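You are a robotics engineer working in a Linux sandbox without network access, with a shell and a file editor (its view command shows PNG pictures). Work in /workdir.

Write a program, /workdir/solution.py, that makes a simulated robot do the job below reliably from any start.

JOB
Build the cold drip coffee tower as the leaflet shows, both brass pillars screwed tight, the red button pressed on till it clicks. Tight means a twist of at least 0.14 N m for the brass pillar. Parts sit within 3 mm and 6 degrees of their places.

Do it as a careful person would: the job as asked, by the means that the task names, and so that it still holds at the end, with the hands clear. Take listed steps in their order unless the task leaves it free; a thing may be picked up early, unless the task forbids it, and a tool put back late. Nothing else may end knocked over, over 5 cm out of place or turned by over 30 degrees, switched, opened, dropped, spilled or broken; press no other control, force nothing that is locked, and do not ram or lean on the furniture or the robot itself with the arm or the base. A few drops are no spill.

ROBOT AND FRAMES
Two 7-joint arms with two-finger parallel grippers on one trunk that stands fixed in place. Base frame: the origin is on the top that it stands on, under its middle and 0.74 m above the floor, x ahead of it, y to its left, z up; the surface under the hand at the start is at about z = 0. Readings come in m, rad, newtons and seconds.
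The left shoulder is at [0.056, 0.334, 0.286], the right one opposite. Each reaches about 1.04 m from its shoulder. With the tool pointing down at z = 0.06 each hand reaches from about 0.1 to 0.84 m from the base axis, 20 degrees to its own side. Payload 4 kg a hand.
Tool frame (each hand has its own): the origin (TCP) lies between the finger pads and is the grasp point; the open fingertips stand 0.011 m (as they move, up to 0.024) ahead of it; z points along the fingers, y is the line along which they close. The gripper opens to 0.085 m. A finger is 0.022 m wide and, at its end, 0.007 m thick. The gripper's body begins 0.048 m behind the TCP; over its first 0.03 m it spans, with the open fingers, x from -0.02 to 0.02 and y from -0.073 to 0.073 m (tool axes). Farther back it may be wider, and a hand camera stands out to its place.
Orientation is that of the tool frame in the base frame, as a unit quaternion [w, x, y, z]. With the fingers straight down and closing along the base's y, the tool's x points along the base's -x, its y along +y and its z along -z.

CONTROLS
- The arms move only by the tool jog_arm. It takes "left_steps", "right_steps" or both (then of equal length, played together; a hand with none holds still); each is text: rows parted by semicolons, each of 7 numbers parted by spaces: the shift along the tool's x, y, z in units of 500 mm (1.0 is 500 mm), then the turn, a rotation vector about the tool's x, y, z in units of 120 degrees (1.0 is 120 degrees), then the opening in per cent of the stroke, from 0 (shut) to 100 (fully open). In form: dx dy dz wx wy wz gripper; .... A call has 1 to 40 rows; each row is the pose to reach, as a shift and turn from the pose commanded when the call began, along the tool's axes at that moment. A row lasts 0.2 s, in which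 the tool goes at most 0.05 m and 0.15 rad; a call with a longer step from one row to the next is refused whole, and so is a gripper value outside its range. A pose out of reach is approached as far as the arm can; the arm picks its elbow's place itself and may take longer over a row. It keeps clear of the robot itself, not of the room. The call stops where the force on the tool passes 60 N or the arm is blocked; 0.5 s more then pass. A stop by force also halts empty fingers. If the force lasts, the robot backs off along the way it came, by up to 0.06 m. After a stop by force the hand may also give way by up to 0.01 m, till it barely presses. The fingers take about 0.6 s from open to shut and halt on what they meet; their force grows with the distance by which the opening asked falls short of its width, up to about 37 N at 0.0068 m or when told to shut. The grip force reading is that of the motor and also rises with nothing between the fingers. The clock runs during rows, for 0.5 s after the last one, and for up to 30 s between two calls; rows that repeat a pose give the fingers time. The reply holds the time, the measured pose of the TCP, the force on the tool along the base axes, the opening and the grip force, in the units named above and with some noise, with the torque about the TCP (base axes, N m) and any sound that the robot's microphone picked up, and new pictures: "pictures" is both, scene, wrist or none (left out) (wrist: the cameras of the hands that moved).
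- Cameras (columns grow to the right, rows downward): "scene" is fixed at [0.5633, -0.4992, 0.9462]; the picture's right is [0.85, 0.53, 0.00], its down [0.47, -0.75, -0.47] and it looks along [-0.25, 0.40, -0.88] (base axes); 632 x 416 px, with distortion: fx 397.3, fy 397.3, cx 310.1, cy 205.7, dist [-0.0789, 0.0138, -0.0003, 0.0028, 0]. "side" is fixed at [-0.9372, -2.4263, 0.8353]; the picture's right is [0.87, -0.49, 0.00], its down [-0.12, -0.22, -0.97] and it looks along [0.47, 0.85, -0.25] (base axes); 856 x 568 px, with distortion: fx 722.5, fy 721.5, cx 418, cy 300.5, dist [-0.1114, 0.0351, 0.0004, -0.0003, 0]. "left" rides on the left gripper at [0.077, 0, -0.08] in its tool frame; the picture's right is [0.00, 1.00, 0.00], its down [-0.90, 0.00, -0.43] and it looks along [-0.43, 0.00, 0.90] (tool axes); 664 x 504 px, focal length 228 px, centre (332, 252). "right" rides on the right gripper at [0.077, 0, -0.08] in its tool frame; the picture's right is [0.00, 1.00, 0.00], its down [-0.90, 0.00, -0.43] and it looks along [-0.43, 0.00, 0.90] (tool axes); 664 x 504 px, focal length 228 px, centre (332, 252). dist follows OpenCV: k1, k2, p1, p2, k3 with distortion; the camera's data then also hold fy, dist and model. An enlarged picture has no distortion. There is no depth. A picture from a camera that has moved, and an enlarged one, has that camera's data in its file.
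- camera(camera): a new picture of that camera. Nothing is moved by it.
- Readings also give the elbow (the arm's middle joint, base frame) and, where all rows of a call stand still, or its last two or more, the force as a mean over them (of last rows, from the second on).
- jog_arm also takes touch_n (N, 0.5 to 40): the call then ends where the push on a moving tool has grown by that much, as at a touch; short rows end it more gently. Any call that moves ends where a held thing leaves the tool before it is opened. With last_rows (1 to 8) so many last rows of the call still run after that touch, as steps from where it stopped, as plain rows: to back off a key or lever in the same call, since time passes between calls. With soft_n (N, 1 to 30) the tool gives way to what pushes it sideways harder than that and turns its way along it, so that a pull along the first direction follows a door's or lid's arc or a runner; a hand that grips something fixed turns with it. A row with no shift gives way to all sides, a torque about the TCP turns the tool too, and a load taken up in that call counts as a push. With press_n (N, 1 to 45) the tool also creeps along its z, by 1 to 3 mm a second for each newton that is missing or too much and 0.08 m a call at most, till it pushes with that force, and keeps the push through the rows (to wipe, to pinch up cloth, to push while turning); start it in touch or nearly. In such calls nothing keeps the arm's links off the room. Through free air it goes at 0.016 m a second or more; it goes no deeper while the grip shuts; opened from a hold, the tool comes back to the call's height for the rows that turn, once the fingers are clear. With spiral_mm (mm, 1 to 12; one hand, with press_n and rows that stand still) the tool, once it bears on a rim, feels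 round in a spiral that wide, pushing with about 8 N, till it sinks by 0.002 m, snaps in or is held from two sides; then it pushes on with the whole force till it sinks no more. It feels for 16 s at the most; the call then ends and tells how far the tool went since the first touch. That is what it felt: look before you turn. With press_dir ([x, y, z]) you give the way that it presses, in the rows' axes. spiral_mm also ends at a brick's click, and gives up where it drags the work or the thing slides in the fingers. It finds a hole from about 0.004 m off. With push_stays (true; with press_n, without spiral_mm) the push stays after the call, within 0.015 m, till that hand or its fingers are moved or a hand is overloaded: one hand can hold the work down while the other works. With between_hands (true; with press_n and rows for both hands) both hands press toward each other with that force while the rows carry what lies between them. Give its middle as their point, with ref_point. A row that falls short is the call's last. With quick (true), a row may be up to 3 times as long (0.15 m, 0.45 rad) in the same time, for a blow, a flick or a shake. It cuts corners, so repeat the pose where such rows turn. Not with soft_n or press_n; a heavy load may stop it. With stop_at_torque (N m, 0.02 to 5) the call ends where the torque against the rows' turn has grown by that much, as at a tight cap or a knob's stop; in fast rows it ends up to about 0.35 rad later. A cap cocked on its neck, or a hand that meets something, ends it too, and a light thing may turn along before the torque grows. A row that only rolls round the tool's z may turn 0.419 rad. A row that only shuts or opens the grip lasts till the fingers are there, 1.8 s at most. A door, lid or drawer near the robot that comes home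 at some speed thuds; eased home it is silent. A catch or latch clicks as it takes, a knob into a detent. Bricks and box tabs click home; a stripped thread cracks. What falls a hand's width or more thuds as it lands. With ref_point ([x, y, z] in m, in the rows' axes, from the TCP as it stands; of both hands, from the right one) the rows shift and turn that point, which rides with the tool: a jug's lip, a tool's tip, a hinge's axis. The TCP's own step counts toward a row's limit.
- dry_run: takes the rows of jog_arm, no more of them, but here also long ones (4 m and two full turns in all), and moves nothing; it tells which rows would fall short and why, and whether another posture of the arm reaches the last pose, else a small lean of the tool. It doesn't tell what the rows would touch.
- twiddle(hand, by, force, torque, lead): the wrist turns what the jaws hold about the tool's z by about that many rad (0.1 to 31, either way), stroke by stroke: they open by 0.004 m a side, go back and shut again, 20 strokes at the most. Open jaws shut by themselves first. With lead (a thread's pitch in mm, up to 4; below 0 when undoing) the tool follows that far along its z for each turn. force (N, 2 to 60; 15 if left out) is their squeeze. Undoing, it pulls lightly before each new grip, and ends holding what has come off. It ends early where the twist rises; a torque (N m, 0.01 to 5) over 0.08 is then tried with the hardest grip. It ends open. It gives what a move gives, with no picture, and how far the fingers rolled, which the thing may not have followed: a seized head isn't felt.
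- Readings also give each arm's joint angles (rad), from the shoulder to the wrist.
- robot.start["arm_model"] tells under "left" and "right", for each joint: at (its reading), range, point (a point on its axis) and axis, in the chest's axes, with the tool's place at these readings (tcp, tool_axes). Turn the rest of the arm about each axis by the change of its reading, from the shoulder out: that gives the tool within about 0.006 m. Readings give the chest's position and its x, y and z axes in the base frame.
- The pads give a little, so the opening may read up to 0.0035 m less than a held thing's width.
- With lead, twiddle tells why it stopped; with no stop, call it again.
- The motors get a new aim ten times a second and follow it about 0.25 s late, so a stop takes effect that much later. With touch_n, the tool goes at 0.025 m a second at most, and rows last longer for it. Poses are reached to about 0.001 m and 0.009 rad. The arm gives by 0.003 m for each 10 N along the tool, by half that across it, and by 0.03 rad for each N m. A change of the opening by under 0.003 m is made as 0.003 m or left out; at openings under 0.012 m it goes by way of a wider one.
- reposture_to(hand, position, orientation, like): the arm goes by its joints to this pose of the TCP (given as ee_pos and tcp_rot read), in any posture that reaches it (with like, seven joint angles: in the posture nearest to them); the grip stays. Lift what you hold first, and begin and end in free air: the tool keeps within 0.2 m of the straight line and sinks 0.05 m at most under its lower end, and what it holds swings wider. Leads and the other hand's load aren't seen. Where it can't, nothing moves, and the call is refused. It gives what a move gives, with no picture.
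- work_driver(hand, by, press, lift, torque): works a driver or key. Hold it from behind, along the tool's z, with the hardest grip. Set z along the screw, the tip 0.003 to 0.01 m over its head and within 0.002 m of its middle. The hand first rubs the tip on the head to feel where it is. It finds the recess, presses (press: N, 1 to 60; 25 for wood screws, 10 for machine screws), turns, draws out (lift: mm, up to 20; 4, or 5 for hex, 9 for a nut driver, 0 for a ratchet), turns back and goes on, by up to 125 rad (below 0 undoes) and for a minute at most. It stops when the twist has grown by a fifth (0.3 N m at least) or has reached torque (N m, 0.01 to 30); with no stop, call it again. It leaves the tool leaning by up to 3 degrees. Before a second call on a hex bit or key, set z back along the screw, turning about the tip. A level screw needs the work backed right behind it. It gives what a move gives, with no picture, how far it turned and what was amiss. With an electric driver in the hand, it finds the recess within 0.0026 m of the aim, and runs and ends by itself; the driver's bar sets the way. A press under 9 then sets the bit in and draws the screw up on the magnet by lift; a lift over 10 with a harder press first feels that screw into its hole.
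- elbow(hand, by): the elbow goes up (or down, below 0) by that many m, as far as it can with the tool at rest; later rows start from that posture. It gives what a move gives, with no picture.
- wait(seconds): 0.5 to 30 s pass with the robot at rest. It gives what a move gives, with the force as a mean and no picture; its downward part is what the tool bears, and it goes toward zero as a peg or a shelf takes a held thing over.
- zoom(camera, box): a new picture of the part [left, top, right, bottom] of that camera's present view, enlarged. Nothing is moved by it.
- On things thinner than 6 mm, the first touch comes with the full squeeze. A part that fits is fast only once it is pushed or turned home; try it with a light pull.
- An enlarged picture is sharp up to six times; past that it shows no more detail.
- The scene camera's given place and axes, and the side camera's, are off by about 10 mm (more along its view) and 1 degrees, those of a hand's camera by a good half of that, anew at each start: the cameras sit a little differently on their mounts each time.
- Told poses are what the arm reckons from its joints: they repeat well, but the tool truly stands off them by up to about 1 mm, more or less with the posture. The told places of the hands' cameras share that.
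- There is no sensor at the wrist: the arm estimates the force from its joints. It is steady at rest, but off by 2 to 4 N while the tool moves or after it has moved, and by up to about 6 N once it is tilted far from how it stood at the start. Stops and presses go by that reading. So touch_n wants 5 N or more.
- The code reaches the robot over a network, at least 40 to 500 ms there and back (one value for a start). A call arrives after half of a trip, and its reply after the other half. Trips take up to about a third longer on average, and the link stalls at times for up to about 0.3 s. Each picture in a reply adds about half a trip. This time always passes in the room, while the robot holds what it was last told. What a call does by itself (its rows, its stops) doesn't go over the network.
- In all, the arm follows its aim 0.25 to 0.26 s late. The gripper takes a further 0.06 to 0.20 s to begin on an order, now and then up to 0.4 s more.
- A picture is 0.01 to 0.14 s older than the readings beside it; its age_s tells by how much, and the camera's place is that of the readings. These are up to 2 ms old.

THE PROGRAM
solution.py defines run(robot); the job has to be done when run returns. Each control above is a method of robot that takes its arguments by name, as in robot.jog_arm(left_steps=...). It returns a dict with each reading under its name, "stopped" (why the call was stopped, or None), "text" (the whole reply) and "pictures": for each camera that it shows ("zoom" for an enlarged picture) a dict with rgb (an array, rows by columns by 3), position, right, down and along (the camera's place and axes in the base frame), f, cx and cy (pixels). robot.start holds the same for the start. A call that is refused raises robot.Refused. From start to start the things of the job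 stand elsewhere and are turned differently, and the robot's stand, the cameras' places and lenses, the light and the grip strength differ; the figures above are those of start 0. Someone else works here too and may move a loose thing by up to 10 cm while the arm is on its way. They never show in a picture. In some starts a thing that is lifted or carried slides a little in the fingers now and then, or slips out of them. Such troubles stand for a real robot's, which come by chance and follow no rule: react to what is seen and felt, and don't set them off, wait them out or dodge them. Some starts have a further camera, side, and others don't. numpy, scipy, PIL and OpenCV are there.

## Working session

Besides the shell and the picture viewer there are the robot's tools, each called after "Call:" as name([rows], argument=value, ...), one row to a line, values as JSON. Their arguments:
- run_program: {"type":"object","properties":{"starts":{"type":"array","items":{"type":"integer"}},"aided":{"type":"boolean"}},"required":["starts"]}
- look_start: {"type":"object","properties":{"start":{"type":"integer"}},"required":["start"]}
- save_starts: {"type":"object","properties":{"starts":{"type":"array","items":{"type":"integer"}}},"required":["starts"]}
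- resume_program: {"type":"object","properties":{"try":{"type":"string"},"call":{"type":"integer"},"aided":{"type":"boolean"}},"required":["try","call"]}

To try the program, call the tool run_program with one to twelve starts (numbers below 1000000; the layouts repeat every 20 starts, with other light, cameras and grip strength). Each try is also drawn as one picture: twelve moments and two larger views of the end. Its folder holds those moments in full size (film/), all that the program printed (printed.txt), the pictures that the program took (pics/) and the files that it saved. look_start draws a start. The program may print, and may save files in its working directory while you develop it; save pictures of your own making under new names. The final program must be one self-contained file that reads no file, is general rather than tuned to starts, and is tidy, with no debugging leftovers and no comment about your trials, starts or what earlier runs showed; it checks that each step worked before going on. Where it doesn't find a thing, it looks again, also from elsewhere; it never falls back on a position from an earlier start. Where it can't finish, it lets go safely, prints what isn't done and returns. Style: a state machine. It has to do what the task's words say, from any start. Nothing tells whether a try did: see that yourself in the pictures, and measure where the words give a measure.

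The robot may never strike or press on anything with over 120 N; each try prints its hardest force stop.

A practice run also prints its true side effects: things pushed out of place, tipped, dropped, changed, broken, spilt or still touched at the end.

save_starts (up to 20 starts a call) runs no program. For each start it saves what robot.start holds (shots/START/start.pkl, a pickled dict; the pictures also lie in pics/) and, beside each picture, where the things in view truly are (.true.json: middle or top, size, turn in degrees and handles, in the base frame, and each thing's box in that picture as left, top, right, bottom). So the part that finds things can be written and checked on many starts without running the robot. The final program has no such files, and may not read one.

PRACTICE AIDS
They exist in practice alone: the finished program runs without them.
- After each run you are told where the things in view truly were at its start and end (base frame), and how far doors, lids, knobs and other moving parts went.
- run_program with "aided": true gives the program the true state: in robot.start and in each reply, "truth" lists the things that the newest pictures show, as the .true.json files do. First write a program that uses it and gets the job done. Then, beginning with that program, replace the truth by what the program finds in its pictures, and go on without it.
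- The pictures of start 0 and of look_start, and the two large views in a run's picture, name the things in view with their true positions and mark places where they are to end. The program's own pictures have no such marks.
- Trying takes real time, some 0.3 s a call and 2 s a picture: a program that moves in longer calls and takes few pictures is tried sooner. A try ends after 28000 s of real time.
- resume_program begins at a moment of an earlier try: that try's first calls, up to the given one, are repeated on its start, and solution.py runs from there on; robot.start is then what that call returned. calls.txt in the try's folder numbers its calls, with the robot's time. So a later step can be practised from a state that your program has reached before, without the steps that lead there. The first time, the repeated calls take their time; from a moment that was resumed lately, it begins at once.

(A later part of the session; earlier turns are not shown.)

```bash
cd /workdir; wc -l src/*; ls dev; ls -d tries/* 2>/dev/null | tail -15; ls
```

```text
   122 src/a_geometry.py
   100 src/b_chain.py
   223 src/c_shapes.py
    60 src/c_sparts.py
   204 src/d_vision.py
   131 src/e_fit.py
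   200 src/f_search.py
   177 src/g_arm.py
   144 src/h_room.py
    74 src/i_steps.py
   115 src/j_scene.py
   161 src/k_plans.py
   294 src/l_lookout.py
   388 src/m_job.py
  2393 total
ba.py
build.py
case.sh
common.py
dims.py
dims2.py
drops.py
ev.sh
ex_base.py
fits.py
grid.py
grip.pkl
grip_ba.py
grip_ba2.py
he.pkl
kin0.py
lay.png
lay.py
lay2.py
leaf_a.png
leaf_b.png
leaf_c.png
leaflet.png
lg.sh
lib0.py
lib1.py
lost.py
lostb.py
lostb.sh
mock.py
mock_all.py
mounts.pkl
resume.py
scenes0.png
scenes1.png
seg.py
show_head.py
side.py
stat.py
stitch.py
stuck.py
sub.py
svchk.py
t.png
t2.png
t3.png
t_base.py
t_col.py
t_det.py
t_det2.py
t_det3.py
t_he.py
t_he2.py
t_hold.py
t_leaf.py
t_parts.py
t_parts2.py
tail_drop.py
tail_log.py
tail_survey.py
why.py
dev
pics
runs
shots
solution.py
src
start0
```

```bash
cd /workdir; cat src/l_lookout.py
```

```text
# ------------------------------------------------------------------- looking

SURVEY_POSES = {"right": ((0.40, -0.08, -20), (0.47, -0.33, -45), (0.27, -0.42, -110), (0.20, -0.13, -70)),
                "left": ((0.38, 0.14, 15), (0.47, 0.33, 45), (0.19, 0.18, 70))}
SURVEY_CHANGES = (0, 0, 0), (0.05, 0.06, 35), (-0.03, -0.05, -30)
PARKING = (0.45, 0.36), (0.36, 0.42), (0.45, 0.22), (0.17, 0.62)
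MOVED_AT_MOST = 0.13
ALL_ROUND = 0, 45, -45, 90, -90, 135, -135, 180


def camera_at(place, yaw, lean):
    """The pose of the tool that has its camera at a place."""
    axes = tool_axes(yaw, lean)
    return Pose(place - axes @ HAND_CAMERA.p, axes)


class Lookout:
    """Takes the pictures, and keeps the scene true to them."""

    def __init__(self, arms, scene):
        self.arms, self.scene = arms, scene
        self.changes = itertools.cycle(SURVEY_CHANGES)

    # ................................................... placing the cameras

    def bring(self, arm, goal, gap=TRAVEL_GAP):
        """Brings an empty hand to a pose, if there is a free way."""
        room = self.scene.room(arm)
        if norm(goal.p - arm.aim.p) > 0.04 or norm(goal.R - arm.aim.R).sum() > 0.3:
            found = room.gap(goal, FULL_OPENING) > gap and room.reaches(goal) and room.route([(goal, FULL_OPENING, ())])
            if not found:
                return False
            arm.travel(found[1], FULL_OPENING)
        room.raise_elbow()
        return True

    def park(self, arm, spot=None):
        """Puts an idle hand high up on its own side, if need be as far as can be from a spot."""
        places = [x * EX + y * arm.outward + 0.42 * UP for x, y in PARKING]
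        if spot is not None:
            places.sort(key=lambda place: -norm((np.linspace(arm.chain.shoulder, place, 6)[2:] - spot)[:, :2]).min())
        return any(self.bring(arm, camera_at(place, arm.outward[1] * yaw, 0)) for place in places for yaw in (0.8, -0.8))

    def watch(self, arm, spot):
        """Puts an idle hand aside, where its camera sees a spot of the tower."""
        posts = self.scene.tower["base"].pose.yaw
        bearings = arm.outward[1] * np.radians([90, 75, 105, 60])
        return any(self.bring(arm, camera_at(spot * [1, 1, 0] + 0.33 * heading(bearing) + UP * max(0.23, spot[2] + 0.1),
                                             bearing + np.pi, np.radians(22)), 0.025)
                   for bearing in sorted(bearings, key=lambda bearing: abs(np.sin(bearing - posts)) < 0.35))

    def overview(self):
        """Views of the whole table from above, each time from other places."""
        views, change = [], np.array(next(self.changes))
        for arm in self.arms:
            if self.scene.things():
                self.park(arm.other)
            for x, y, yaw in SURVEY_POSES[arm.side] + change * [1, arm.outward[1], arm.outward[1]]:
                place = np.array([x, y, 0.4])
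                if self.bring(arm, camera_at(place, np.radians(yaw), np.radians(-8)), 0):
                    views += [arm.look(), arm.look(place * [1, 1, 0], 0.2)]
        return views

    def look_closer(self, thing):
        """An enlarged view of a thing from above, by a free hand."""
        for arm in self.free_arms(thing.middle):
            seen = (arm.pose * HAND_CAMERA).local(thing.middle)
            in_view = seen[2] < 0.3 and abs(seen[0]) < 0.6 * seen[2] and -0.9 * seen[2] < seen[1] < 0.1 * seen[2]
            if in_view or self.hover(arm, thing.middle, ALL_ROUND):
                return [arm.look(thing.middle, thing.shape.size + 0.015)]
        return []

    def look_round(self, spot):
        """Views of the table round a spot, from two places above it."""
        for arm in self.free_arms(spot):
            views = [arm.look(*zoom) for turns in (ALL_ROUND, (135, -135, 90, -90)) if self.hover(arm, spot, turns)
                     for zoom in ((), (spot, 0.12))]
            if views:
                return views
        return [arm.look() for arm in self.arms]

    def free_arms(self, spot):
        return sorted((arm for arm in self.arms if not arm.load), key=lambda arm: norm(arm.chain.shoulder - spot))

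    def hover(self, arm, spot, turns):
        """Puts an empty hand's camera over a spot, after the first of the turns (degrees) that leaves it room."""
        yaw = Pose(R=arm.pose.R @ POINTING_DOWN).yaw
        return any(self.bring(arm, camera_at(spot + UP * height - 0.05 * heading(way), way, 0))
                   for height in (0.26, 0.34) for way in yaw + np.radians(turns))

    # ............................................................ loose parts

    def survey(self):
        """Finds what stands on the table and isn't known yet. Returns the kinds that are still missing."""
        scene, views, missing = self.scene, self.overview(), list(SEARCH_ORDER)
        if not scene.things():
            scene.low, scene.high = table_bounds(views)
        for thing in scene.things():
            missing.remove(thing.kind)
        for kind in tuple(missing):
            thing = self.seek(kind, views, scene.low, scene.high, scene.things())
            if thing:
                scene.add(thing)
                missing.remove(kind)
        return missing

    def seek(self, kind, views, low, high, others, fallen=False, level=None, enough=0.3):
        """Finds a thing between two corners of the table; where the views leave doubt, it looks closer."""
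        for _ in range(3):
            thing, sure = Search(kind, views, others, fallen, level).best(low, high)
            if sure >= (0.6 if fallen else SURE):
                return thing
            if sure < 0.15 or kind in ("leaflet", "mat"):
                return None
            closer = self.look_closer(thing)
            if closer:
                thing, sure = Search(kind, closer + views * fallen, others, fallen, level).near(thing)
            if sure >= enough and (closer or not fallen):
                return thing
            others = [*others, thing]
        return None

    def recheck(self, arm, part):
        """Looks whether a part and its neighbours are in their places. Tells whether one of them has moved."""
        scene, whole, changed = self.scene, arm.look(), False
        seen, sure = self.refind(part, [arm.look(part.middle, part.shape.size + 0.015)])
        missing = [part] if sure < LIKELY else []
        if not missing:
            changed = norm(seen.middle - part.middle) > 0.008 or angle_between(seen.pose.axis, part.pose.axis) > 0.1
            scene.relocate(part, seen.pose)
        missing += [thing for thing in (*scene.loose, scene.platform) if thing is not part
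                    and norm(thing.middle - part.middle) < 0.22 and is_gone(thing, whole, scene.things(thing))]
        for thing in missing:
            if thing is scene.platform:
                changed |= self.track_tower(arm)
                continue
            seen = self.seek(thing.kind, [whole], *scene.around(thing.middle, MOVED_AT_MOST), scene.things(thing),
                             fallen=thing is part)
            if seen:
                changed |= thing is part or norm(seen.middle - thing.middle) > 0.008
                scene.relocate(thing, seen.pose)
            elif thing is part:
                scene.loose.remove(part)
                scene.lost_at = part.middle
                raise Trouble("it is no longer where it was")
        return changed

    def refit(self, part, views):
        """A loose part, fitted at its known place, and its evidence."""
        others = self.scene.things(part)
        leeway = leeway_of([0.002, 0.002, 0.0007], 0.02 * (part.pose.tilt > 0.01), 0.02 * (not part.shape.round))
        seen = fit(part, views, leeway, others)
        return seen, evidence(seen, views, others)

    def refind(self, part, views):
        """The same, at that place or near it, either end up; unless it shows plainly, it may also have fallen over."""
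        def rated(seen, sure, favour=0.0):
            return (seen, sure), rating(seen, sure, views, others) + favour

        others, level = self.scene.things(part), self.scene.off_support(part) and part.bottom
        found = [rated(*self.refit(part, views), 0.03)]
        for fallen in (False, True):
            if not fallen or likeliest(found)[1] < PLAIN:
                found.append(rated(*Search(part.kind, views, others, fallen, level).near(part)))
        seen = likeliest(found)[0][0]
        if part.shape.round and part.kind != "rod":
            seen = seen.at(seen.pose.turned(seen.pose.R[:, 0] * np.pi, seen.middle))
            seen = fit(seen, views, leeway_of([0.002, 0.002, 0.0007]), others)
            found.append(rated(seen, evidence(seen, views, others), -0.03))
        return likeliest(found)[0]

    def measure_part(self, arm, part):
        """Measures a loose part from just before the fingers. Tells whether it is there."""
        seen, sure = self.refit(part, [arm.look(part.middle, part.shape.size + 0.005)])
        if sure >= LIKELY:
            part.pose = seen.pose
        return sure >= LIKELY

    def find_anew(self, kind, former, enough):
        """Looks for a lost part: in its former place, round the place where it was lost, on the tower's boards,
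        then all over the table, until it shows with enough evidence."""
        scene, place = self.scene, self.scene.lost_at
        if place is not None:
            views = self.look_round(place * [1, 1, 0])
            thing, sure = self.refit(former, nearest_views(views, former, 2))
            if sure >= SURE:
                return thing
            areas = [(*scene.around(place, 0.2), None)]
            areas += [(*scene.around(board.middle, 0.08), board.pose.p[2] + 2 * board.shape.bodies[0].half[2])
                      for board in scene.boards if norm((board.middle - place)[:2]) < 0.15]
            for low, high, level in areas:
                thing = self.seek(kind, views, low, high, scene.things(), fallen=True, level=level, enough=enough)
                if thing:
                    return thing
        views = self.overview()
        if kind == "rod" and not any(thing.kind == "socket" for thing in scene.fixed):
            kind = "stand"
        return self.seek(kind, views, scene.low, scene.high, scene.things(), fallen=True, enough=enough)

    # .............................................................. the tower

    def refit_tower(self, arm, enough, *new_parts):
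        """Corrects the tower's known place a little, if it shows there with enough evidence. Tells whether it does."""
        platform = self.scene.platform
        views, others = [arm.look(platform.middle, 0.1)], [*self.scene.things(platform), *new_parts]
        seen = fit(platform, views, leeway_of([0.003, 0.003, 0.001], 0, 0.04), others)
        shows = evidence(seen, views, others) > enough
        if shows:
            self.scene.move_tower(platform, seen.pose)
        return shows

    def track_tower(self, arm):
        """Brings the tower's known place up to date. Tells whether it has moved much."""
        scene, platform = self.scene, self.scene.platform
        if self.refit_tower(arm, 0.15) or self.refit_tower(arm.other, SURE):
            return False
        search = Search(platform.kind, [each.look() for each in self.arms], [*scene.fixed, *scene.loose],
                        level=platform.pose.p[2])
        seen, sure = search.best(*scene.around(platform.middle, MOVED_AT_MOST))
        if sure < LIKELY:
            raise Trouble("the tower is not to be seen")
        scene.move_tower(platform, seen.pose.turned(UP * np.pi * (seen.pose.R[:, 0] @ platform.pose.R[:, 0] < 0)))
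        return True

    def measure_mate(self, arm, mate):
        """Where the mate's spot is, from close by."""
        thing = self.scene.tower[mate.step]
        point, radius = mate.focus
        views, spread = [arm.look(thing.pose.apply(point), radius + 0.005)], 0.003 if thing.kind == "rod" else 0.001
        seen = fit(thing, views, leeway_of([spread, spread, 0.0007]), self.scene.things(thing), mate.focus)
        return seen.pose.apply(point)

    def side_view(self, arm, thing):
        """The other hand's view of a thing over the tower, shifted to agree with this hand's measure of the tower."""
        platform = self.scene.platform
        view = arm.other.look((thing.middle + platform.middle) / 2, norm(thing.middle - platform.middle) / 2 + 0.06)
        seen = fit(platform, [view.masked([thing.points])], leeway_of(0.002), self.scene.things(platform))
        return view.shifted(platform.pose.p - seen.pose.p)

    def measure_load(self, arm, from_side=False):
        """Sees whether the part has slid in the fingers; with the other hand's view, also just how it sits there."""
        held = arm.held
        views = [arm.look(held.middle - 0.008 * UP, held.shape.size + 0.016, load=False)]
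        views += [self.side_view(arm, held)] if from_side else []
        seen = fit_load(held, views, self.scene.things(), arm.slid)
        arm.load, arm.slid = held.at(arm.pose.inverse() * seen.pose), arm.slid + (held.middle - seen.middle)[2]

    def inspect(self, arm, part, widely):
        """The part as both hands see it at its place on the tower, or widely round that, and how surely."""
        views, others = [arm.look(part.middle, part.shape.size + 0.012), self.side_view(arm, part)], self.scene.things()
        spin = 0.02 * (not part.shape.round)
        found = [fit(part, views, leeway_of([0.0015, 0.0015, 0.003], 0.04, spin), others)]
        found += [fit(part.at(part.pose.lifted(up)), views, leeway_of(0.004, 0.12, 3 * spin), others)
                  for up in (0.003, 0.01, 0.02) if widely]
        return likeliest((seen, evidence(seen, views, others)) for seen in found)


def fit_load(held, views, others, slid):
    """A held part as the views show it, the holding hand's first. It is known to have slid so far already."""
    grip, closing = GRIPS[held.kind], unit(views[0].tool.R[:, 1] * [1, 1, 0])
    axes = np.column_stack([np.cross(closing, UP), closing, UP])
    lever = held.middle - held.pose.apply(UP * (slid + (grip.tips + 4) * MM))
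    guesses = [(0, 0.7, 2.2), (0, 2, 2.2), (-0.007, 2, 2.2)] if views[1:] else [(0, 0.4, 0.6)]
    if held.kind != "rod":
        guesses += [(slide - slid, 0.7, 2.2) for slide in np.arange(0.004, grip.span, 0.007)]
    elif slide := slide_of_cap(held, views[0], closing, np.arange(-0.003, grip.span, 0.0002) - slid):
        guesses = [(slide, 0.7, 2.2)]
    found = []
    for slide, aside, down in guesses:
        leeway = leeway_of(np.array([aside, 0.4, down]) * MM, [0.006, 0.06 if slide or slid > 0.003 else 0.02],
                           0.005 * (not held.shape.round), axes, lever)
        seen = fit(held.at(held.pose.lifted(-slide)), views, leeway, others)
        found.append((seen if slide or views[1:] else held, evidence(seen, views, others) - 0.06 * bool(found)))
    return likeliest(found)[0]


def slide_of_cap(rod, view, closing, slides):
    """Which of the slides, if any, the rod has made: only the little disc on its top tells that."""
    angles = 2 * np.pi * spread(24, 1)
    rim = rod.pose.apply(swept(rod.shape.bodies[0].outline[-2], angles))
    normals = image_normals(view, rim, swept((1, 0), angles + np.pi / 2) @ rod.pose.R.T)[1]
    plain = np.max([edge_response(view.edge_tensor(1), view.project(rim + aside - UP * slides[:, None, None]), normals)
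                    .mean(axis=1) for aside in np.linspace(-closing, closing, 13) * 1.2 * MM], axis=0)
    return slides[np.argmax(plain)] * (plain.max() > max(0.3, 0.07 + plain[np.abs(slides) < 0.004].max(initial=0)))


def is_gone(thing, view, others):
    """Whether the view shows the thing's place plainly, without the thing."""
    skin = thing.skin(view.camera.p)
    if len(skin) == 0 or in_sight(view, skin, others).mean() < 0.8:
        return False
    return evidence(fit(thing, [view], leeway_of([0.002, 0.002, 0.001]), others), [view], others) < 0.15
```

```bash
cd /workdir; sed -n 1,330p src/m_job.py
```

```text
# ------------------------------------------------------------ state machine

TRIES_A_STEP = 14
TIGHT = 0.2


class State(enum.Enum):
    (CALIBRATE, SURVEY, CHOOSE, SEARCH, APPROACH, LOCATE, PICK, CARRY, SET_DOWN, ALIGN, INSERT, SCREW, CLICK, RELEASE,
     VERIFY, RECOVER, FINISH, DONE) = range(18)


FASTENING = {"pillar": State.SCREW, "button": State.CLICK}


class Goal(enum.Enum):
    """Where a grip can bring a part, and how little that is worth."""
    TOWER, STANDING, LYING = 0, 0.7, 3


class Builder:
    """Builds the tower. Each state is the method of its name, which returns the next state."""

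    def __init__(self, robot):
        self.robot, self.scene = robot, Scene()
        self.arms = right, left = Arm(robot, "right"), Arm(robot, "left")
        right.other, left.other = left, right
        self.lookout = Lookout(self.arms, self.scene)
        self.arm, self.step, self.tries, self.fastened, self.misses = right, None, 0, False, []
        self.part = self.plan = self.seat = self.placing = self.gate = None

    def run(self):
        """Goes from state to state. Each going back counts as a try of the step in hand."""
        state = State.CALIBRATE
        while state is not State.DONE:
            try:
                following = getattr(self, state.name.lower())()
            except (Trouble, ValueError, self.robot.Refused) as trouble:
                print(f"{self.step.name if self.step else 'start'}, {state.name.lower()}: {trouble}")
                if state in (State.APPROACH, State.PICK) and self.plan and not self.arm.load:
                    self.misses.append((self.arm, self.plan))
                following = State.DONE if state is State.FINISH else State.RECOVER if self.step else state
            self.tries += following.value <= state.value
            state = State.FINISH if self.tries > TRIES_A_STEP and following is not State.DONE else following

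    # ........................................................ getting the part

    def calibrate(self):
        """Learns the hands' cameras and lifts the hands clear of all."""
        for arm in self.arms:
            arm.calibrate_camera()
            arm.go(arm.aim.lifted(max(0, 0.34 - arm.aim.p[2])))
        return State.SURVEY

    def survey(self):
        """Looks over the whole table, and once more from elsewhere if something doesn't show."""
        missing = self.lookout.survey()
        if "base" in missing:
            self.tries += 4
            raise Trouble("the base is not to be seen")
        return State.SURVEY if set(missing) - {"leaflet", "ring"} and not self.tries else State.CHOOSE

    def choose(self):
        """Takes up the leaflet's next step."""
        scene = self.scene
        step = next((step for step in STEPS if step.name not in scene.tower), None)
        if step is None:
            return State.FINISH
        if step is not self.step:
            self.step, self.tries, self.fastened, self.misses = step, 0, False, []
        self.seat = scene.seated(step, scene.spots(step))
        if scene.lost_at is not None or not scene.parts(step.kind):
            return State.SEARCH
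        self.part = min(scene.parts(step.kind), key=lambda part: norm(part.middle - self.seat.p))
        return State.APPROACH

    def search(self):
        """Looks for the part, whose place is not known. After a search in vain, fainter signs of it will do."""
        thing = self.lookout.find_anew(self.step.kind, self.part, 0.3 if self.tries < 5 else 0.22)
        if not thing:
            self.tries += 3
            raise Trouble("it is nowhere to be seen")
        self.scene.add(thing)
        self.part, self.scene.lost_at = self.scene.loose[-1], None
        return State.APPROACH

    def approach(self):
        """Chooses the arm and the grip, best one that can also put the part in place, and brings the hand over it."""
        self.plan = None
        for arm in self.arms:
            self.scene.room(arm).raise_elbow()
        ways = [(self.effort(*way), way) for way in itertools.product(self.arms, stances_to(self.part), Goal)]
        for arm, stance, goal in best_first(ways, len(ways)):
            if self.can_take(arm, stance, goal) and self.reach_over(arm, stance):
                return State.LOCATE
        self.tries += 3
        raise Trouble("neither hand can get at it")

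    def locate(self):
        """Looks from close by where the part and its neighbours are now."""
        return State.APPROACH if self.lookout.recheck(self.arm, self.part) else State.PICK

    def pick(self):
        """Closes the fingers on the part and lifts it, unless it only waits to be fastened."""
        arm, part, grip = self.arm, self.part, GRIPS[self.part.kind]
        arm.go(drawn_back(part.pose * self.plan.hold, part.top + 0.012))
        if not self.lookout.measure_part(arm, part) and self.tries < TRIES_A_STEP / 2:
            raise Trouble("it doesn't show from just before the fingers")
        grasp = part.pose * self.plan.hold
        grasp = grasp.lifted(max(0, MM - self.scene.room(arm).headroom(grasp, grip.width * MM)))
        arm.settle(drawn_back(grasp, part.top + 0.008))
        if arm.jog(arm.line(arm.aim, grasp, 0.005), touch_n=12):
            if norm(arm.pose.p - grasp.p) > 0.004:
                raise Trouble("the fingers met something on their way")
            arm.go(arm.aim.lifted(0.002))
        arm.grip((grip.width - grip.squeeze) * MM)
        held, self.part = arm.pose.inverse() * part.pose, self.scene.take(part)
        if not -4.5 < arm.opening / MM - grip.width < 2 or not arm.holding:
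            self.scene.lost_at = part.middle
            raise Trouble(f"the fingers closed to {arm.opening / MM:.0f} mm, not on it")
        arm.load, arm.slid = self.part.at(held.moved(-EY * held.apply(UP * grip.tips * MM)[1])), 0.0
        if part.kind in FASTENING and norm(part.pose.p - self.seat.p) < 0.01 and part.pose.tilt < 0.15:
            arm.lower(arm.aim.p[2] - 0.003)
            return FASTENING[part.kind]
        arm.go(picked_up(part, arm.aim), step=0.015)
        return State.CARRY

    # ..................................................... putting it in place

    def carry(self):
        """Brings the part over the tower, a little aside so that the camera sees where it is to go."""
        arm, lookout = self.arm, self.lookout
        lookout.measure_load(arm)
        self.seat = self.scene.seated(self.step, self.scene.spots(self.step))
        rows = self.way_to_tower() or lookout.park(arm.other, arm.pose.p) and self.way_to_tower()
        if not rows:
            self.misses.append((arm, self.plan))
            return State.SET_DOWN
        arm.travel(rows)
        lookout.watch(arm.other, np.mean(self.scene.spots(self.step), axis=0))
        return State.ALIGN

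    def set_down(self):
        """Stands or lays the part on a free place of the table, or else puts it back, to take it anew."""
        arm, room = self.arm, self.scene.room(self.arm)
        places = [place for goal in (Goal.STANDING, Goal.LYING) for place in self.places(arm, arm.load, goal)]
        for place in (*places, self.part.pose):
            hands = placings(room, arm.load, place)
            found = room.route([(hand.lifted(0.02 + arm.slack), arm.opening, [hand]) for hand in hands])
            if found:
                place = hands[found[0]] * arm.load.pose
                arm.travel(found[1])
                self.lookout.measure_load(arm)
                hand = place * arm.load.pose.inverse()
                arm.settle(hand.lifted(arm.aim.p[2] - hand.p[2]))
                arm.lower(hand.p[2] - 0.003)
                self.scene.add(self.part.at(place))
                self.let_go(TRAVEL_HEIGHT)
                return State.CHOOSE
        raise Trouble("the hand finds no way to put it down")

    def align(self):
        """Measures the mates, brings the part just over them and measures how it sits in the fingers."""
        arm, step, lookout = self.arm, self.step, self.lookout
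        lookout.measure_load(arm)
        if lookout.track_tower(arm):
            return State.CARRY
        self.seat = self.scene.seated(step, [lookout.measure_mate(arm, mate) for mate in step.mates])
        self.gate = self.seat.lifted(step.guided * MM)
        if step.gate:
            self.gate = Pose(lookout.measure_mate(arm, step.gate) - UP * LID_BORE, self.seat.R)
        hover = self.hand_for(self.gate).lifted(0.008)
        arm.settle(hover.lifted(max(0, arm.aim.p[2] - hover.p[2])), ROW_SHIFT)
        if arm.lower(hover.p[2], 0.005):
            arm.go(arm.aim.lifted(0.008))
        lookout.measure_load(arm, from_side=True)
        return State.INSERT

    def insert(self):
        """Lowers the part into its place until it bears, and feels for the way in where it bears too soon."""
        arm, step = self.arm, self.step
        arm.settle(self.hand_for(self.gate).lifted(0.003), touch_n=12)
        arm.heard = ""
        if step.gate:
            self.feed(self.gate.lifted(-0.008), 0)
            arm.settle(self.hand_for(self.seat).lifted((step.guided + 3) * MM), 0.003)
        end = self.seat.lifted(step.short * MM)
        lacking = self.lowest_tips() - finger_tips(self.hand_for(end), arm.opening)
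        if lacking < 0:
            self.feed(end, min(0.004 + max(0, arm.slid), -lacking))
        elif arm.lower(self.hand_for(end).p[2] + lacking):
            raise Trouble("it met the chamber's rim")
        return FASTENING.get(step.kind, State.RELEASE)

    def screw(self):
        """Turns the pillar down its stud until it is tight. A leaning hand can't, and takes it anew."""
        arm = self.arm
        arm.load = None
        for _ in range(5 if angle_between(arm.pose.axis, -UP) < 0.12 else 0):
            stop = arm.command(self.robot.twiddle, hand=arm.side, by=31, force=20, torque=TIGHT, lead=1.5)
            arm.asked, self.fastened = arm.opening, "torque asked" in (stop or "")
            if self.fastened or arm.opening < 0.01 or arm.pose.p[2] < (self.seat * self.plan.hold).p[2] - 0.006:
                break
        return State.RELEASE

    def click(self):
        """Presses the button onto the rod until it has snapped on. If it doesn't, it is put down and taken anew."""
        arm = self.arm
        for push in (12, 22, 32):
            if "snap" not in arm.heard:
                arm.lower(arm.aim.p[2] - 0.006 - 0.0003 * push, touch=push)
        self.fastened |= "snap" in arm.heard
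        if self.fastened:
            return State.RELEASE
        arm.go(arm.aim.lifted(FIRST_LIFT), step=0.01)
        return State.SET_DOWN

    def release(self):
        """Opens the fingers and draws the hand up and away."""
        self.let_go(max(self.scene.top, self.part.at(self.seat).top) + 0.02)
        return State.VERIFY

    def verify(self):
        """Sees whether the part sits where it should; in doubt, again from another side, as the tower stands now."""
        arm, part = self.arm, self.part.at(self.seat)
        on_tower = self.scene.platform.pose.inverse() * self.seat
        arm.grip(FULL_OPENING)
        for widely in (False, True):
            if widely:
                self.lookout.hover(arm, part.middle, (60, -60, 120, -120, 0))
                self.lookout.refit_tower(arm, LIKELY, part)
                self.seat = part.pose = self.scene.platform.pose * on_tower
            seen, sure = self.lookout.inspect(arm, part, widely)
            if sure > 0.15 and sits(seen, part, self.scene.platform) and self.fastened == (part.kind in FASTENING):
                self.scene.tower[self.step.name] = part.at(settled(seen, part))
                return State.CHOOSE
        if sure > 0.2:
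            self.scene.loose.append(seen)
        else:
            self.scene.lost_at = part.middle
        raise Trouble("it isn't firmly in its place yet")

    # ....................................................... mishaps, the end

    def recover(self):
        """Draws the hand back, with the part if it still has it. A part that won't go in is taken anew."""
        arm = self.arm
        if arm.load and arm.holding:
            arm.go(arm.aim.lifted(np.clip(self.scene.top + 0.04 - arm.held.bottom, 0, 0.05)), step=0.01)
            return State.SET_DOWN if self.tries % 3 == 2 and arm.load.kind != "rod" else State.CARRY
        if arm.load and norm((arm.held.pose.p - self.seat.p)[:2]) < 0.015:
            return State.RELEASE
        if arm.load:
            self.scene.lost_at, arm.load = arm.held.middle, None
        arm.grip(max(arm.opening, GRIPS[self.step.kind].width * MM + LET_GO))
        arm.go(drawn_back(arm.aim, TRAVEL_HEIGHT))
        return State.CHOOSE

    def finish(self):
        """Tells what is left undone, puts down what a hand still holds and clears the hands."""
        left = [step.name for step in STEPS if step.name not in self.scene.tower]
        print("Not done: " + ", ".join(left) if left else "The tower is built.")
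        if self.arm.load:
            try:
                self.set_down()
            except Trouble:
                self.arm.lower(0.025, 0.005)
                self.let_go(TRAVEL_HEIGHT)
        for arm in self.arms:
            self.lookout.park(arm)
        return State.DONE

    # ................................................................ helpers

    def effort(self, arm, stance, goal):
        """What speaks against a way of taking the part: an odd stance, a lesser goal, the far arm, earlier misses."""
        missed = sum(0.2 + 0.3 * (plan.stance == stance) for tried, plan in self.misses if tried is arm)
        inward = (self.seat.p - self.part.middle) @ arm.outward
        odd = abs(stance.lean) + 25 * abs(stance.along) + 6 * (stance.gap == SNUG)
        return odd + goal.value + 0.55 * inward + missed

    def places(self, arm, load, goal):
        """The poses in which the part, held as that load, would be at a goal."""
        if goal is Goal.TOWER:
            return [self.seat]
        free = free_places(self.scene, arm, self.part)
        if goal is Goal.STANDING:
            return [upright(place) for place in free if load.kind != "rod"]
        return [laid_down(load, place) for place in free if self.part.pose.tilt > ON_ITS_SIDE and load.shape.round]

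    def can_take(self, arm, stance, goal):
        """Whether the hand, in that stance, could take the part and bring it to the goal."""
        room = self.scene.room(arm, self.part, alone=True)
        plans = grips(room, self.part, stance, self.misses)
        if not plans:
            return False
        load, floor = Thing(self.step.kind, plans[0].hold.inverse()), self.lowest_tips() * (goal is Goal.TOWER)
        return (any(placings(room, load, place, floor) for place in self.places(arm, load, goal)[:3])
                and self.way_to_part(arm, plans, alone=True))

    def reach_over(self, arm, stance):
        """Brings the hand over the part, if a way is free once the other hand watches the tower or is parked."""
        scene, lookout = self.scene, self.lookout
        for make_way, spot in ((lookout.watch, np.mean(scene.spots(self.step), axis=0)), (lookout.park, self.part.middle)):
            make_way(arm.other, spot)
            plans = grips(scene.room(arm, self.part), self.part, stance, self.misses)
            found = self.way_to_part(arm, plans)
            if found:
                self.arm, self.plan = arm, plans[found[0]]
                arm.travel(found[1], self.plan.opening)
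                return True
        return False

    def way_to_part(self, arm, plans, alone=False):
        goals = [(lookout_over(self.part, plan.hold), plan.opening, [grasp, picked_up(self.part, grasp)])
                 for plan in plans for grasp in [self.part.pose * plan.hold]]
        return self.scene.room(arm, alone=alone).route(goals)

    def way_to_tower(self):
        """Chooses how the hand is to stand at the part's place. Returns the rows that lead near it, if any do."""
        arm, room, goals = self.arm, self.scene.room(self.arm), []
        for hand in placings(room, arm.load, self.seat, self.lowest_tips()):
            over = hand.lifted(self.scene.top + 0.01 + arm.slack - min(self.seat.p[2], hand_corners(hand, 0)[:, 2].min()))
            ahead, beside = unit(np.cross(over.R[:, 1], UP)), over.R[:, 1]
            plain = self.part.shape.round and over.R[2, 0] < 0.85
            asides = [0.06 * ahead] if plain else [0.03 * ahead + side * beside for side in (0.06, -0.06)]
            goals += [(over.moved(aside), arm.opening, [over, hand]) for aside in asides
                      if room.gap(over.moved(aside), arm.opening, arm.load) > 0.008]
        found = room.route(goals)
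```

```bash
cd /workdir; sed -n 330,400p src/m_job.py; cat src/k_plans.py
```

```text
        found = room.route(goals)
        if found:
            self.placing = goals[found[0]][2][-1] * arm.load.pose
        return found and found[1]

    def hand_for(self, place):
        """The pose of the hand that has its load at a place, turned about its axis as was planned."""
        spin = wrap(self.placing.yaw - place.yaw)
        if not self.part.shape.round:
            spin = np.pi * round(spin / np.pi)
        return place.turned(UP * spin) * self.arm.load.pose.inverse()

    def lowest_tips(self):
        """How low the finger tips may go: they don't fit into the chamber with the filter."""
        return self.scene.tower["chamber"].top + 1.5 * MM if self.step.kind == "filter" else 0.0

    def feed(self, place, beyond):
        """Lowers the load to a place, or up to so much farther until it bears. Where it bears too soon, and not
        because it has slid in the fingers, the hand feels for the way in."""
        def early():
            return arm.pose.p[2] - self.hand_for(place).p[2] - 0.2 * abs(arm.slid)

        arm = self.arm
        for _ in range(2):
            if not arm.lower(self.hand_for(place).p[2] - beyond) or early() < 1.5 * MM:
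                return
            self.lookout.measure_load(arm)
            if early() < 1.5 * MM:
                return
            arm.jog([arm.aim] * 3, press_n=10, spiral_mm=3, press_dir=[float(x) for x in -arm.aim.R[2]])
            if early() < 3.5 * MM:
                return
        raise Trouble(f"it stays {early() / MM:.0f} mm above its place")

    def let_go(self, height):
        """Opens the fingers a little and lifts the hand until all of it is above a height."""
        arm = self.arm
        arm.load = None
        arm.grip(GRIPS[self.step.kind].width * MM + LET_GO)
        arm.go(arm.aim.lifted(max(0, height - hand_corners(arm.aim, arm.opening)[:, 2].min())), step=0.02)


def sits(seen, meant, platform):
    """Whether a part is seen in the place that is meant for it, over its mate or on the tower's axis."""
    aside = min(norm((seen.middle - other.middle)[:2]) for other in (meant, platform))
    above = (seen.middle - meant.middle)[2]
    return (aside < (2.2 if seen.kind == "coaster" else 3) * MM and seen.pose.tilt < 0.09
            and -5 * MM < above < (5 if seen.kind == "rod" else 2.7) * MM)


def settled(seen, meant):
    """The pose to note for a part in its place: as it is seen where it has play, else as it is meant."""
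    if seen.kind in ("pillar", "finial"):
        return meant.pose
    return Pose([*seen.pose.p[:2], meant.pose.p[2]], seen.pose.R if seen.kind == "rod" else meant.pose.R)


def run(robot):
    Builder(robot).run()


# --------------------------------------------------------- choosing the grips

LEANS = np.radians([0, -8, 8, -17, 17, -32, 32, 45, -55, -72, -90])
LEANS_IF_LYING = np.radians([-44, -63, -108, -122, -135])
OFF_CENTRE = 0, -0.03, 0.03, -0.062, 0.062
ROOMY, SNUG = 0.002, -0.001
LET_GO = 0.012
FIRST_LIFT = 0.04
ON_ITS_SIDE, ON_ITS_HEAD = 1.0, 2.4


class Stance(NamedTuple):
    """How the hand stands to a part: its lean from the part's axis, how far along the part from its usual grip,
    and the least gap that the boxes round it keep from other things."""
    lean: float
    along: float
    gap: float


class Plan(NamedTuple):
    """How a part is to be taken: the hand's pose in the part's frame, its stance, and its opening on the way there."""
    hold: Pose
    stance: Stance
    opening: float


def stances_to(part):
    """The stances to try. A part that lies on its side has more of them, and a long one is also taken by its foot."""
    leans, shifts = LEANS, (0,) if part.shape.round else OFF_CENTRE
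    if part.shape.round and ON_ITS_SIDE < part.pose.tilt < ON_ITS_HEAD:
        leans = *LEANS, *LEANS_IF_LYING
        shifts = (0, -GRIPS[part.kind].tips * MM) if part.kind in ("pillar", "rod") else (0,)
    return [Stance(*each) for each in itertools.product(leans, shifts, (ROOMY, SNUG))]


def hold_on(part, spin, lean):
    """The tool's pose in the frame of a part that it grips, spun about the part's axis and leaning from it.

    A part on its head is taken from its other end; a slim one by the middle of the tips, so that it can be laid down.
    """
    grip, axes, inverted = GRIPS[part.kind], tool_axes(spin, lean), part.pose.tilt > ON_ITS_HEAD
    aside = 0 if inverted and grip.width < 22 else np.clip(lean / 0.5, -1, 1) * 7 * MM
    past = np.interp(abs(lean), [0.8, np.pi / 2], [0, 6 * MM])
    tips = np.array([aside, 0, finger_reach(grip.width * MM) - past])
    hold = Pose(UP * (grip.tips + 4.5 * abs(np.sin(lean))) * MM - axes @ tips, axes)
    return hold.turned(EX * np.pi * inverted, UP * (grip.tips + grip.top) / 2 * MM)


def bites(part, hold):
    """Whether enough of the part lies between the pads."""
    grip = GRIPS[part.kind]
    line = hold.local(UP * np.arange(max(grip.tips, 0) + 0.5, grip.top)[:, None] * MM)
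    between = np.abs(line / MM - (0, 0, finger_reach(grip.width * MM) / MM - 18.5)) < (11.5, 2, 18.5)
    return between.all(axis=1).sum() >= min(10, len(line) * (0.3 if part.pose.tilt > ON_ITS_HEAD else 0.55))


def spins_of(part):
    """The turns about a part's axis that make no difference to it."""
    if not part.shape.round:
        return 0, np.pi
    return np.arctan2(part.pose.R[2, 1], part.pose.R[2, 0]) + np.radians(np.arange(0, 360, 10))


def drawn_back(pose, height):
    """The pose, drawn back along its fingers until their tips are at a height."""
    return pose.moved(backward(pose) * max(0, height + 0.025 - pose.p[2]))


def picked_up(part, grasp, share=1):
    """The hand's pose after a share of the first lift: straight up, or with a fallen part back along the fingers."""
    return grasp.moved(share * FIRST_LIFT * (backward(grasp) if part.pose.tilt > ON_ITS_SIDE else UP))


def lookout_over(part, hold):
    """The pose from which the hand sees a part, and then goes straight to it."""
    return drawn_back(part.pose * hold, max(TRAVEL_HEIGHT, part.top + 0.03))


def turning(arm, goal):
    """What it costs the arm to turn its hand to a pose: the turn itself, and nearness to the wrist's limit."""
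    reach = goal.p - arm.chain.hand * goal.axis - arm.chain.shoulder
    yaw = Pose(R=shortest_turn(goal.axis, -UP) @ goal.R @ POINTING_DOWN).yaw
    wrist = wrap(yaw - np.arctan2(reach[1], reach[0]) - np.pi) * -arm.outward[1]
    return 0.4 * abs(wrist - arm.posture[6]) + 3 * max(0, abs(wrist) - 2.1)


def best_first(costed, count=24):
    return [each for _, each in sorted(costed, key=lambda pair: pair[0])[:count]]


def grips(room, part, stance, misses=()):
    """The ways to take the part that leave the hand room, the best first; those like an earlier miss come late."""
    def floor(pose):
        return hand_corners(pose, width)[:, 2].min() - MM

    arm, width, plans = room.arm, GRIPS[part.kind].width * MM, []
    shift = stance.along * (UP if part.shape.round else EX)
    for spin in spins_of(part):
        grasp = part.pose * hold_on(part, spin, stance.lean).moved(shift)
        lifts = max(0, MM - room.headroom(grasp, width)) + np.arange(7) * MM if grasp.axis[2] < -0.5 else ()
        lift = next((up for up in lifts if room.gap(grasp.lifted(up), width, floor=floor(grasp) + up) > stance.gap), None)
        if lift is None:
            continue
        grasp = grasp.lifted(lift)
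        hold = part.pose.inverse() * grasp
        if not bites(part, hold.moved(-shift)) or not room.reaches(grasp):
            continue
        missed = sum(tried is arm and abs(plan.hold.R[:, 1] @ hold.R[:, 1]) > 0.9 for tried, plan in misses)
        way_in = [grasp, *arm.line(grasp, lookout_over(part, hold), 0.025)]
        gap_out = min(room.gap(picked_up(part, grasp, share), width, floor=floor(grasp)) for share in (0, 0.5, 1))
        for slack in (0.024, 0.012, 0.007):
            opening = min(width + slack, FULL_OPENING)
            gap = min(gap_out, *(room.gap(pose, opening, floor=floor(grasp)) for pose in way_in))
            if gap > stance.gap and room.headroom(grasp, opening) > 0:
                cost = turning(arm, grasp) + 150 * (0.024 - slack) + 300 * (lift - min(gap, 0.015)) + 5 * missed
                plans.append((cost, Plan(hold, stance, opening)))
                break
    return best_first(plans)


def placings(room, load, place, floor=0.0):
    """The poses of the hand, with a load at a place, that leave it room, the best first.

    The hand goes no lower than the floor.
    """
    arm, width, found = room.arm, GRIPS[load.kind].width * MM, []
    for spin in spins_of(load.at(upright(place.p))):
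        hand = place.turned(UP * spin) * load.pose.inverse()
        low = hand.lifted(max(0, floor - finger_tips(hand, width)))
        if low.axis[2] > 0.05 or room.headroom(low, width) < 0.5 * MM or not room.reaches(low):
            continue
        gap = min(room.gap(low.lifted(up), opening, floor=hand_corners(low, width)[:, 2].min() + 2 * MM)
                  for up in (0, 0.015, 0.03, 0.06) for opening in (width, width + LET_GO))
        if gap > ROOMY:
            found.append((turning(arm, hand) - 400 * min(gap, 0.012), hand))
    return best_first(found)


def laid_down(load, place):
    """The pose in which a load lies on its side at a place, with the hand above it."""
    tilt = min(load.shape.fallen_tilts(), key=lambda tilt: abs(tilt - np.pi / 2))
    x, y, _ = load.pose.inverse().axis
    lying = load.at(Pose(R=turn(EY * tilt) @ turn(-UP * np.arctan2(y, x))))
    return lying.pose.moved(place - [*lying.middle[:2], lying.bottom - MM])


def free_places(scene, arm, part):
    """A few level places to put a part on: far from other things, most of all from tall ones, and from each other,
    within the arm's reach and best within both arms'."""
    places = ground_grid((0.14, scene.low[1] + 0.1), scene.high - 0.08, 0.02).reshape(-1, 3)
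    places[:, 2] = support_height(scene.fixed, places, "part")
    room, room_above = scene.clearance(part, places), scene.clearance(part, places, 0.08)
    handy = [np.abs(norm((places - each.chain.shoulder)[:, :2]) - 0.47) < 0.16 for each in (arm, arm.other)]
    cost = norm(places - part.middle) - 8 * np.minimum(room, 0.06) - 8 * np.minimum(room_above, 0.16) - 0.3 * handy[1]
    usable, chosen = (room > 0.03) & handy[0], []
    for place in places[usable][np.argsort(cost[usable])]:
        if len(chosen) < 6 and all(norm(place - other) > 0.06 for other in chosen):
            chosen.append(place)
    return chosen
```

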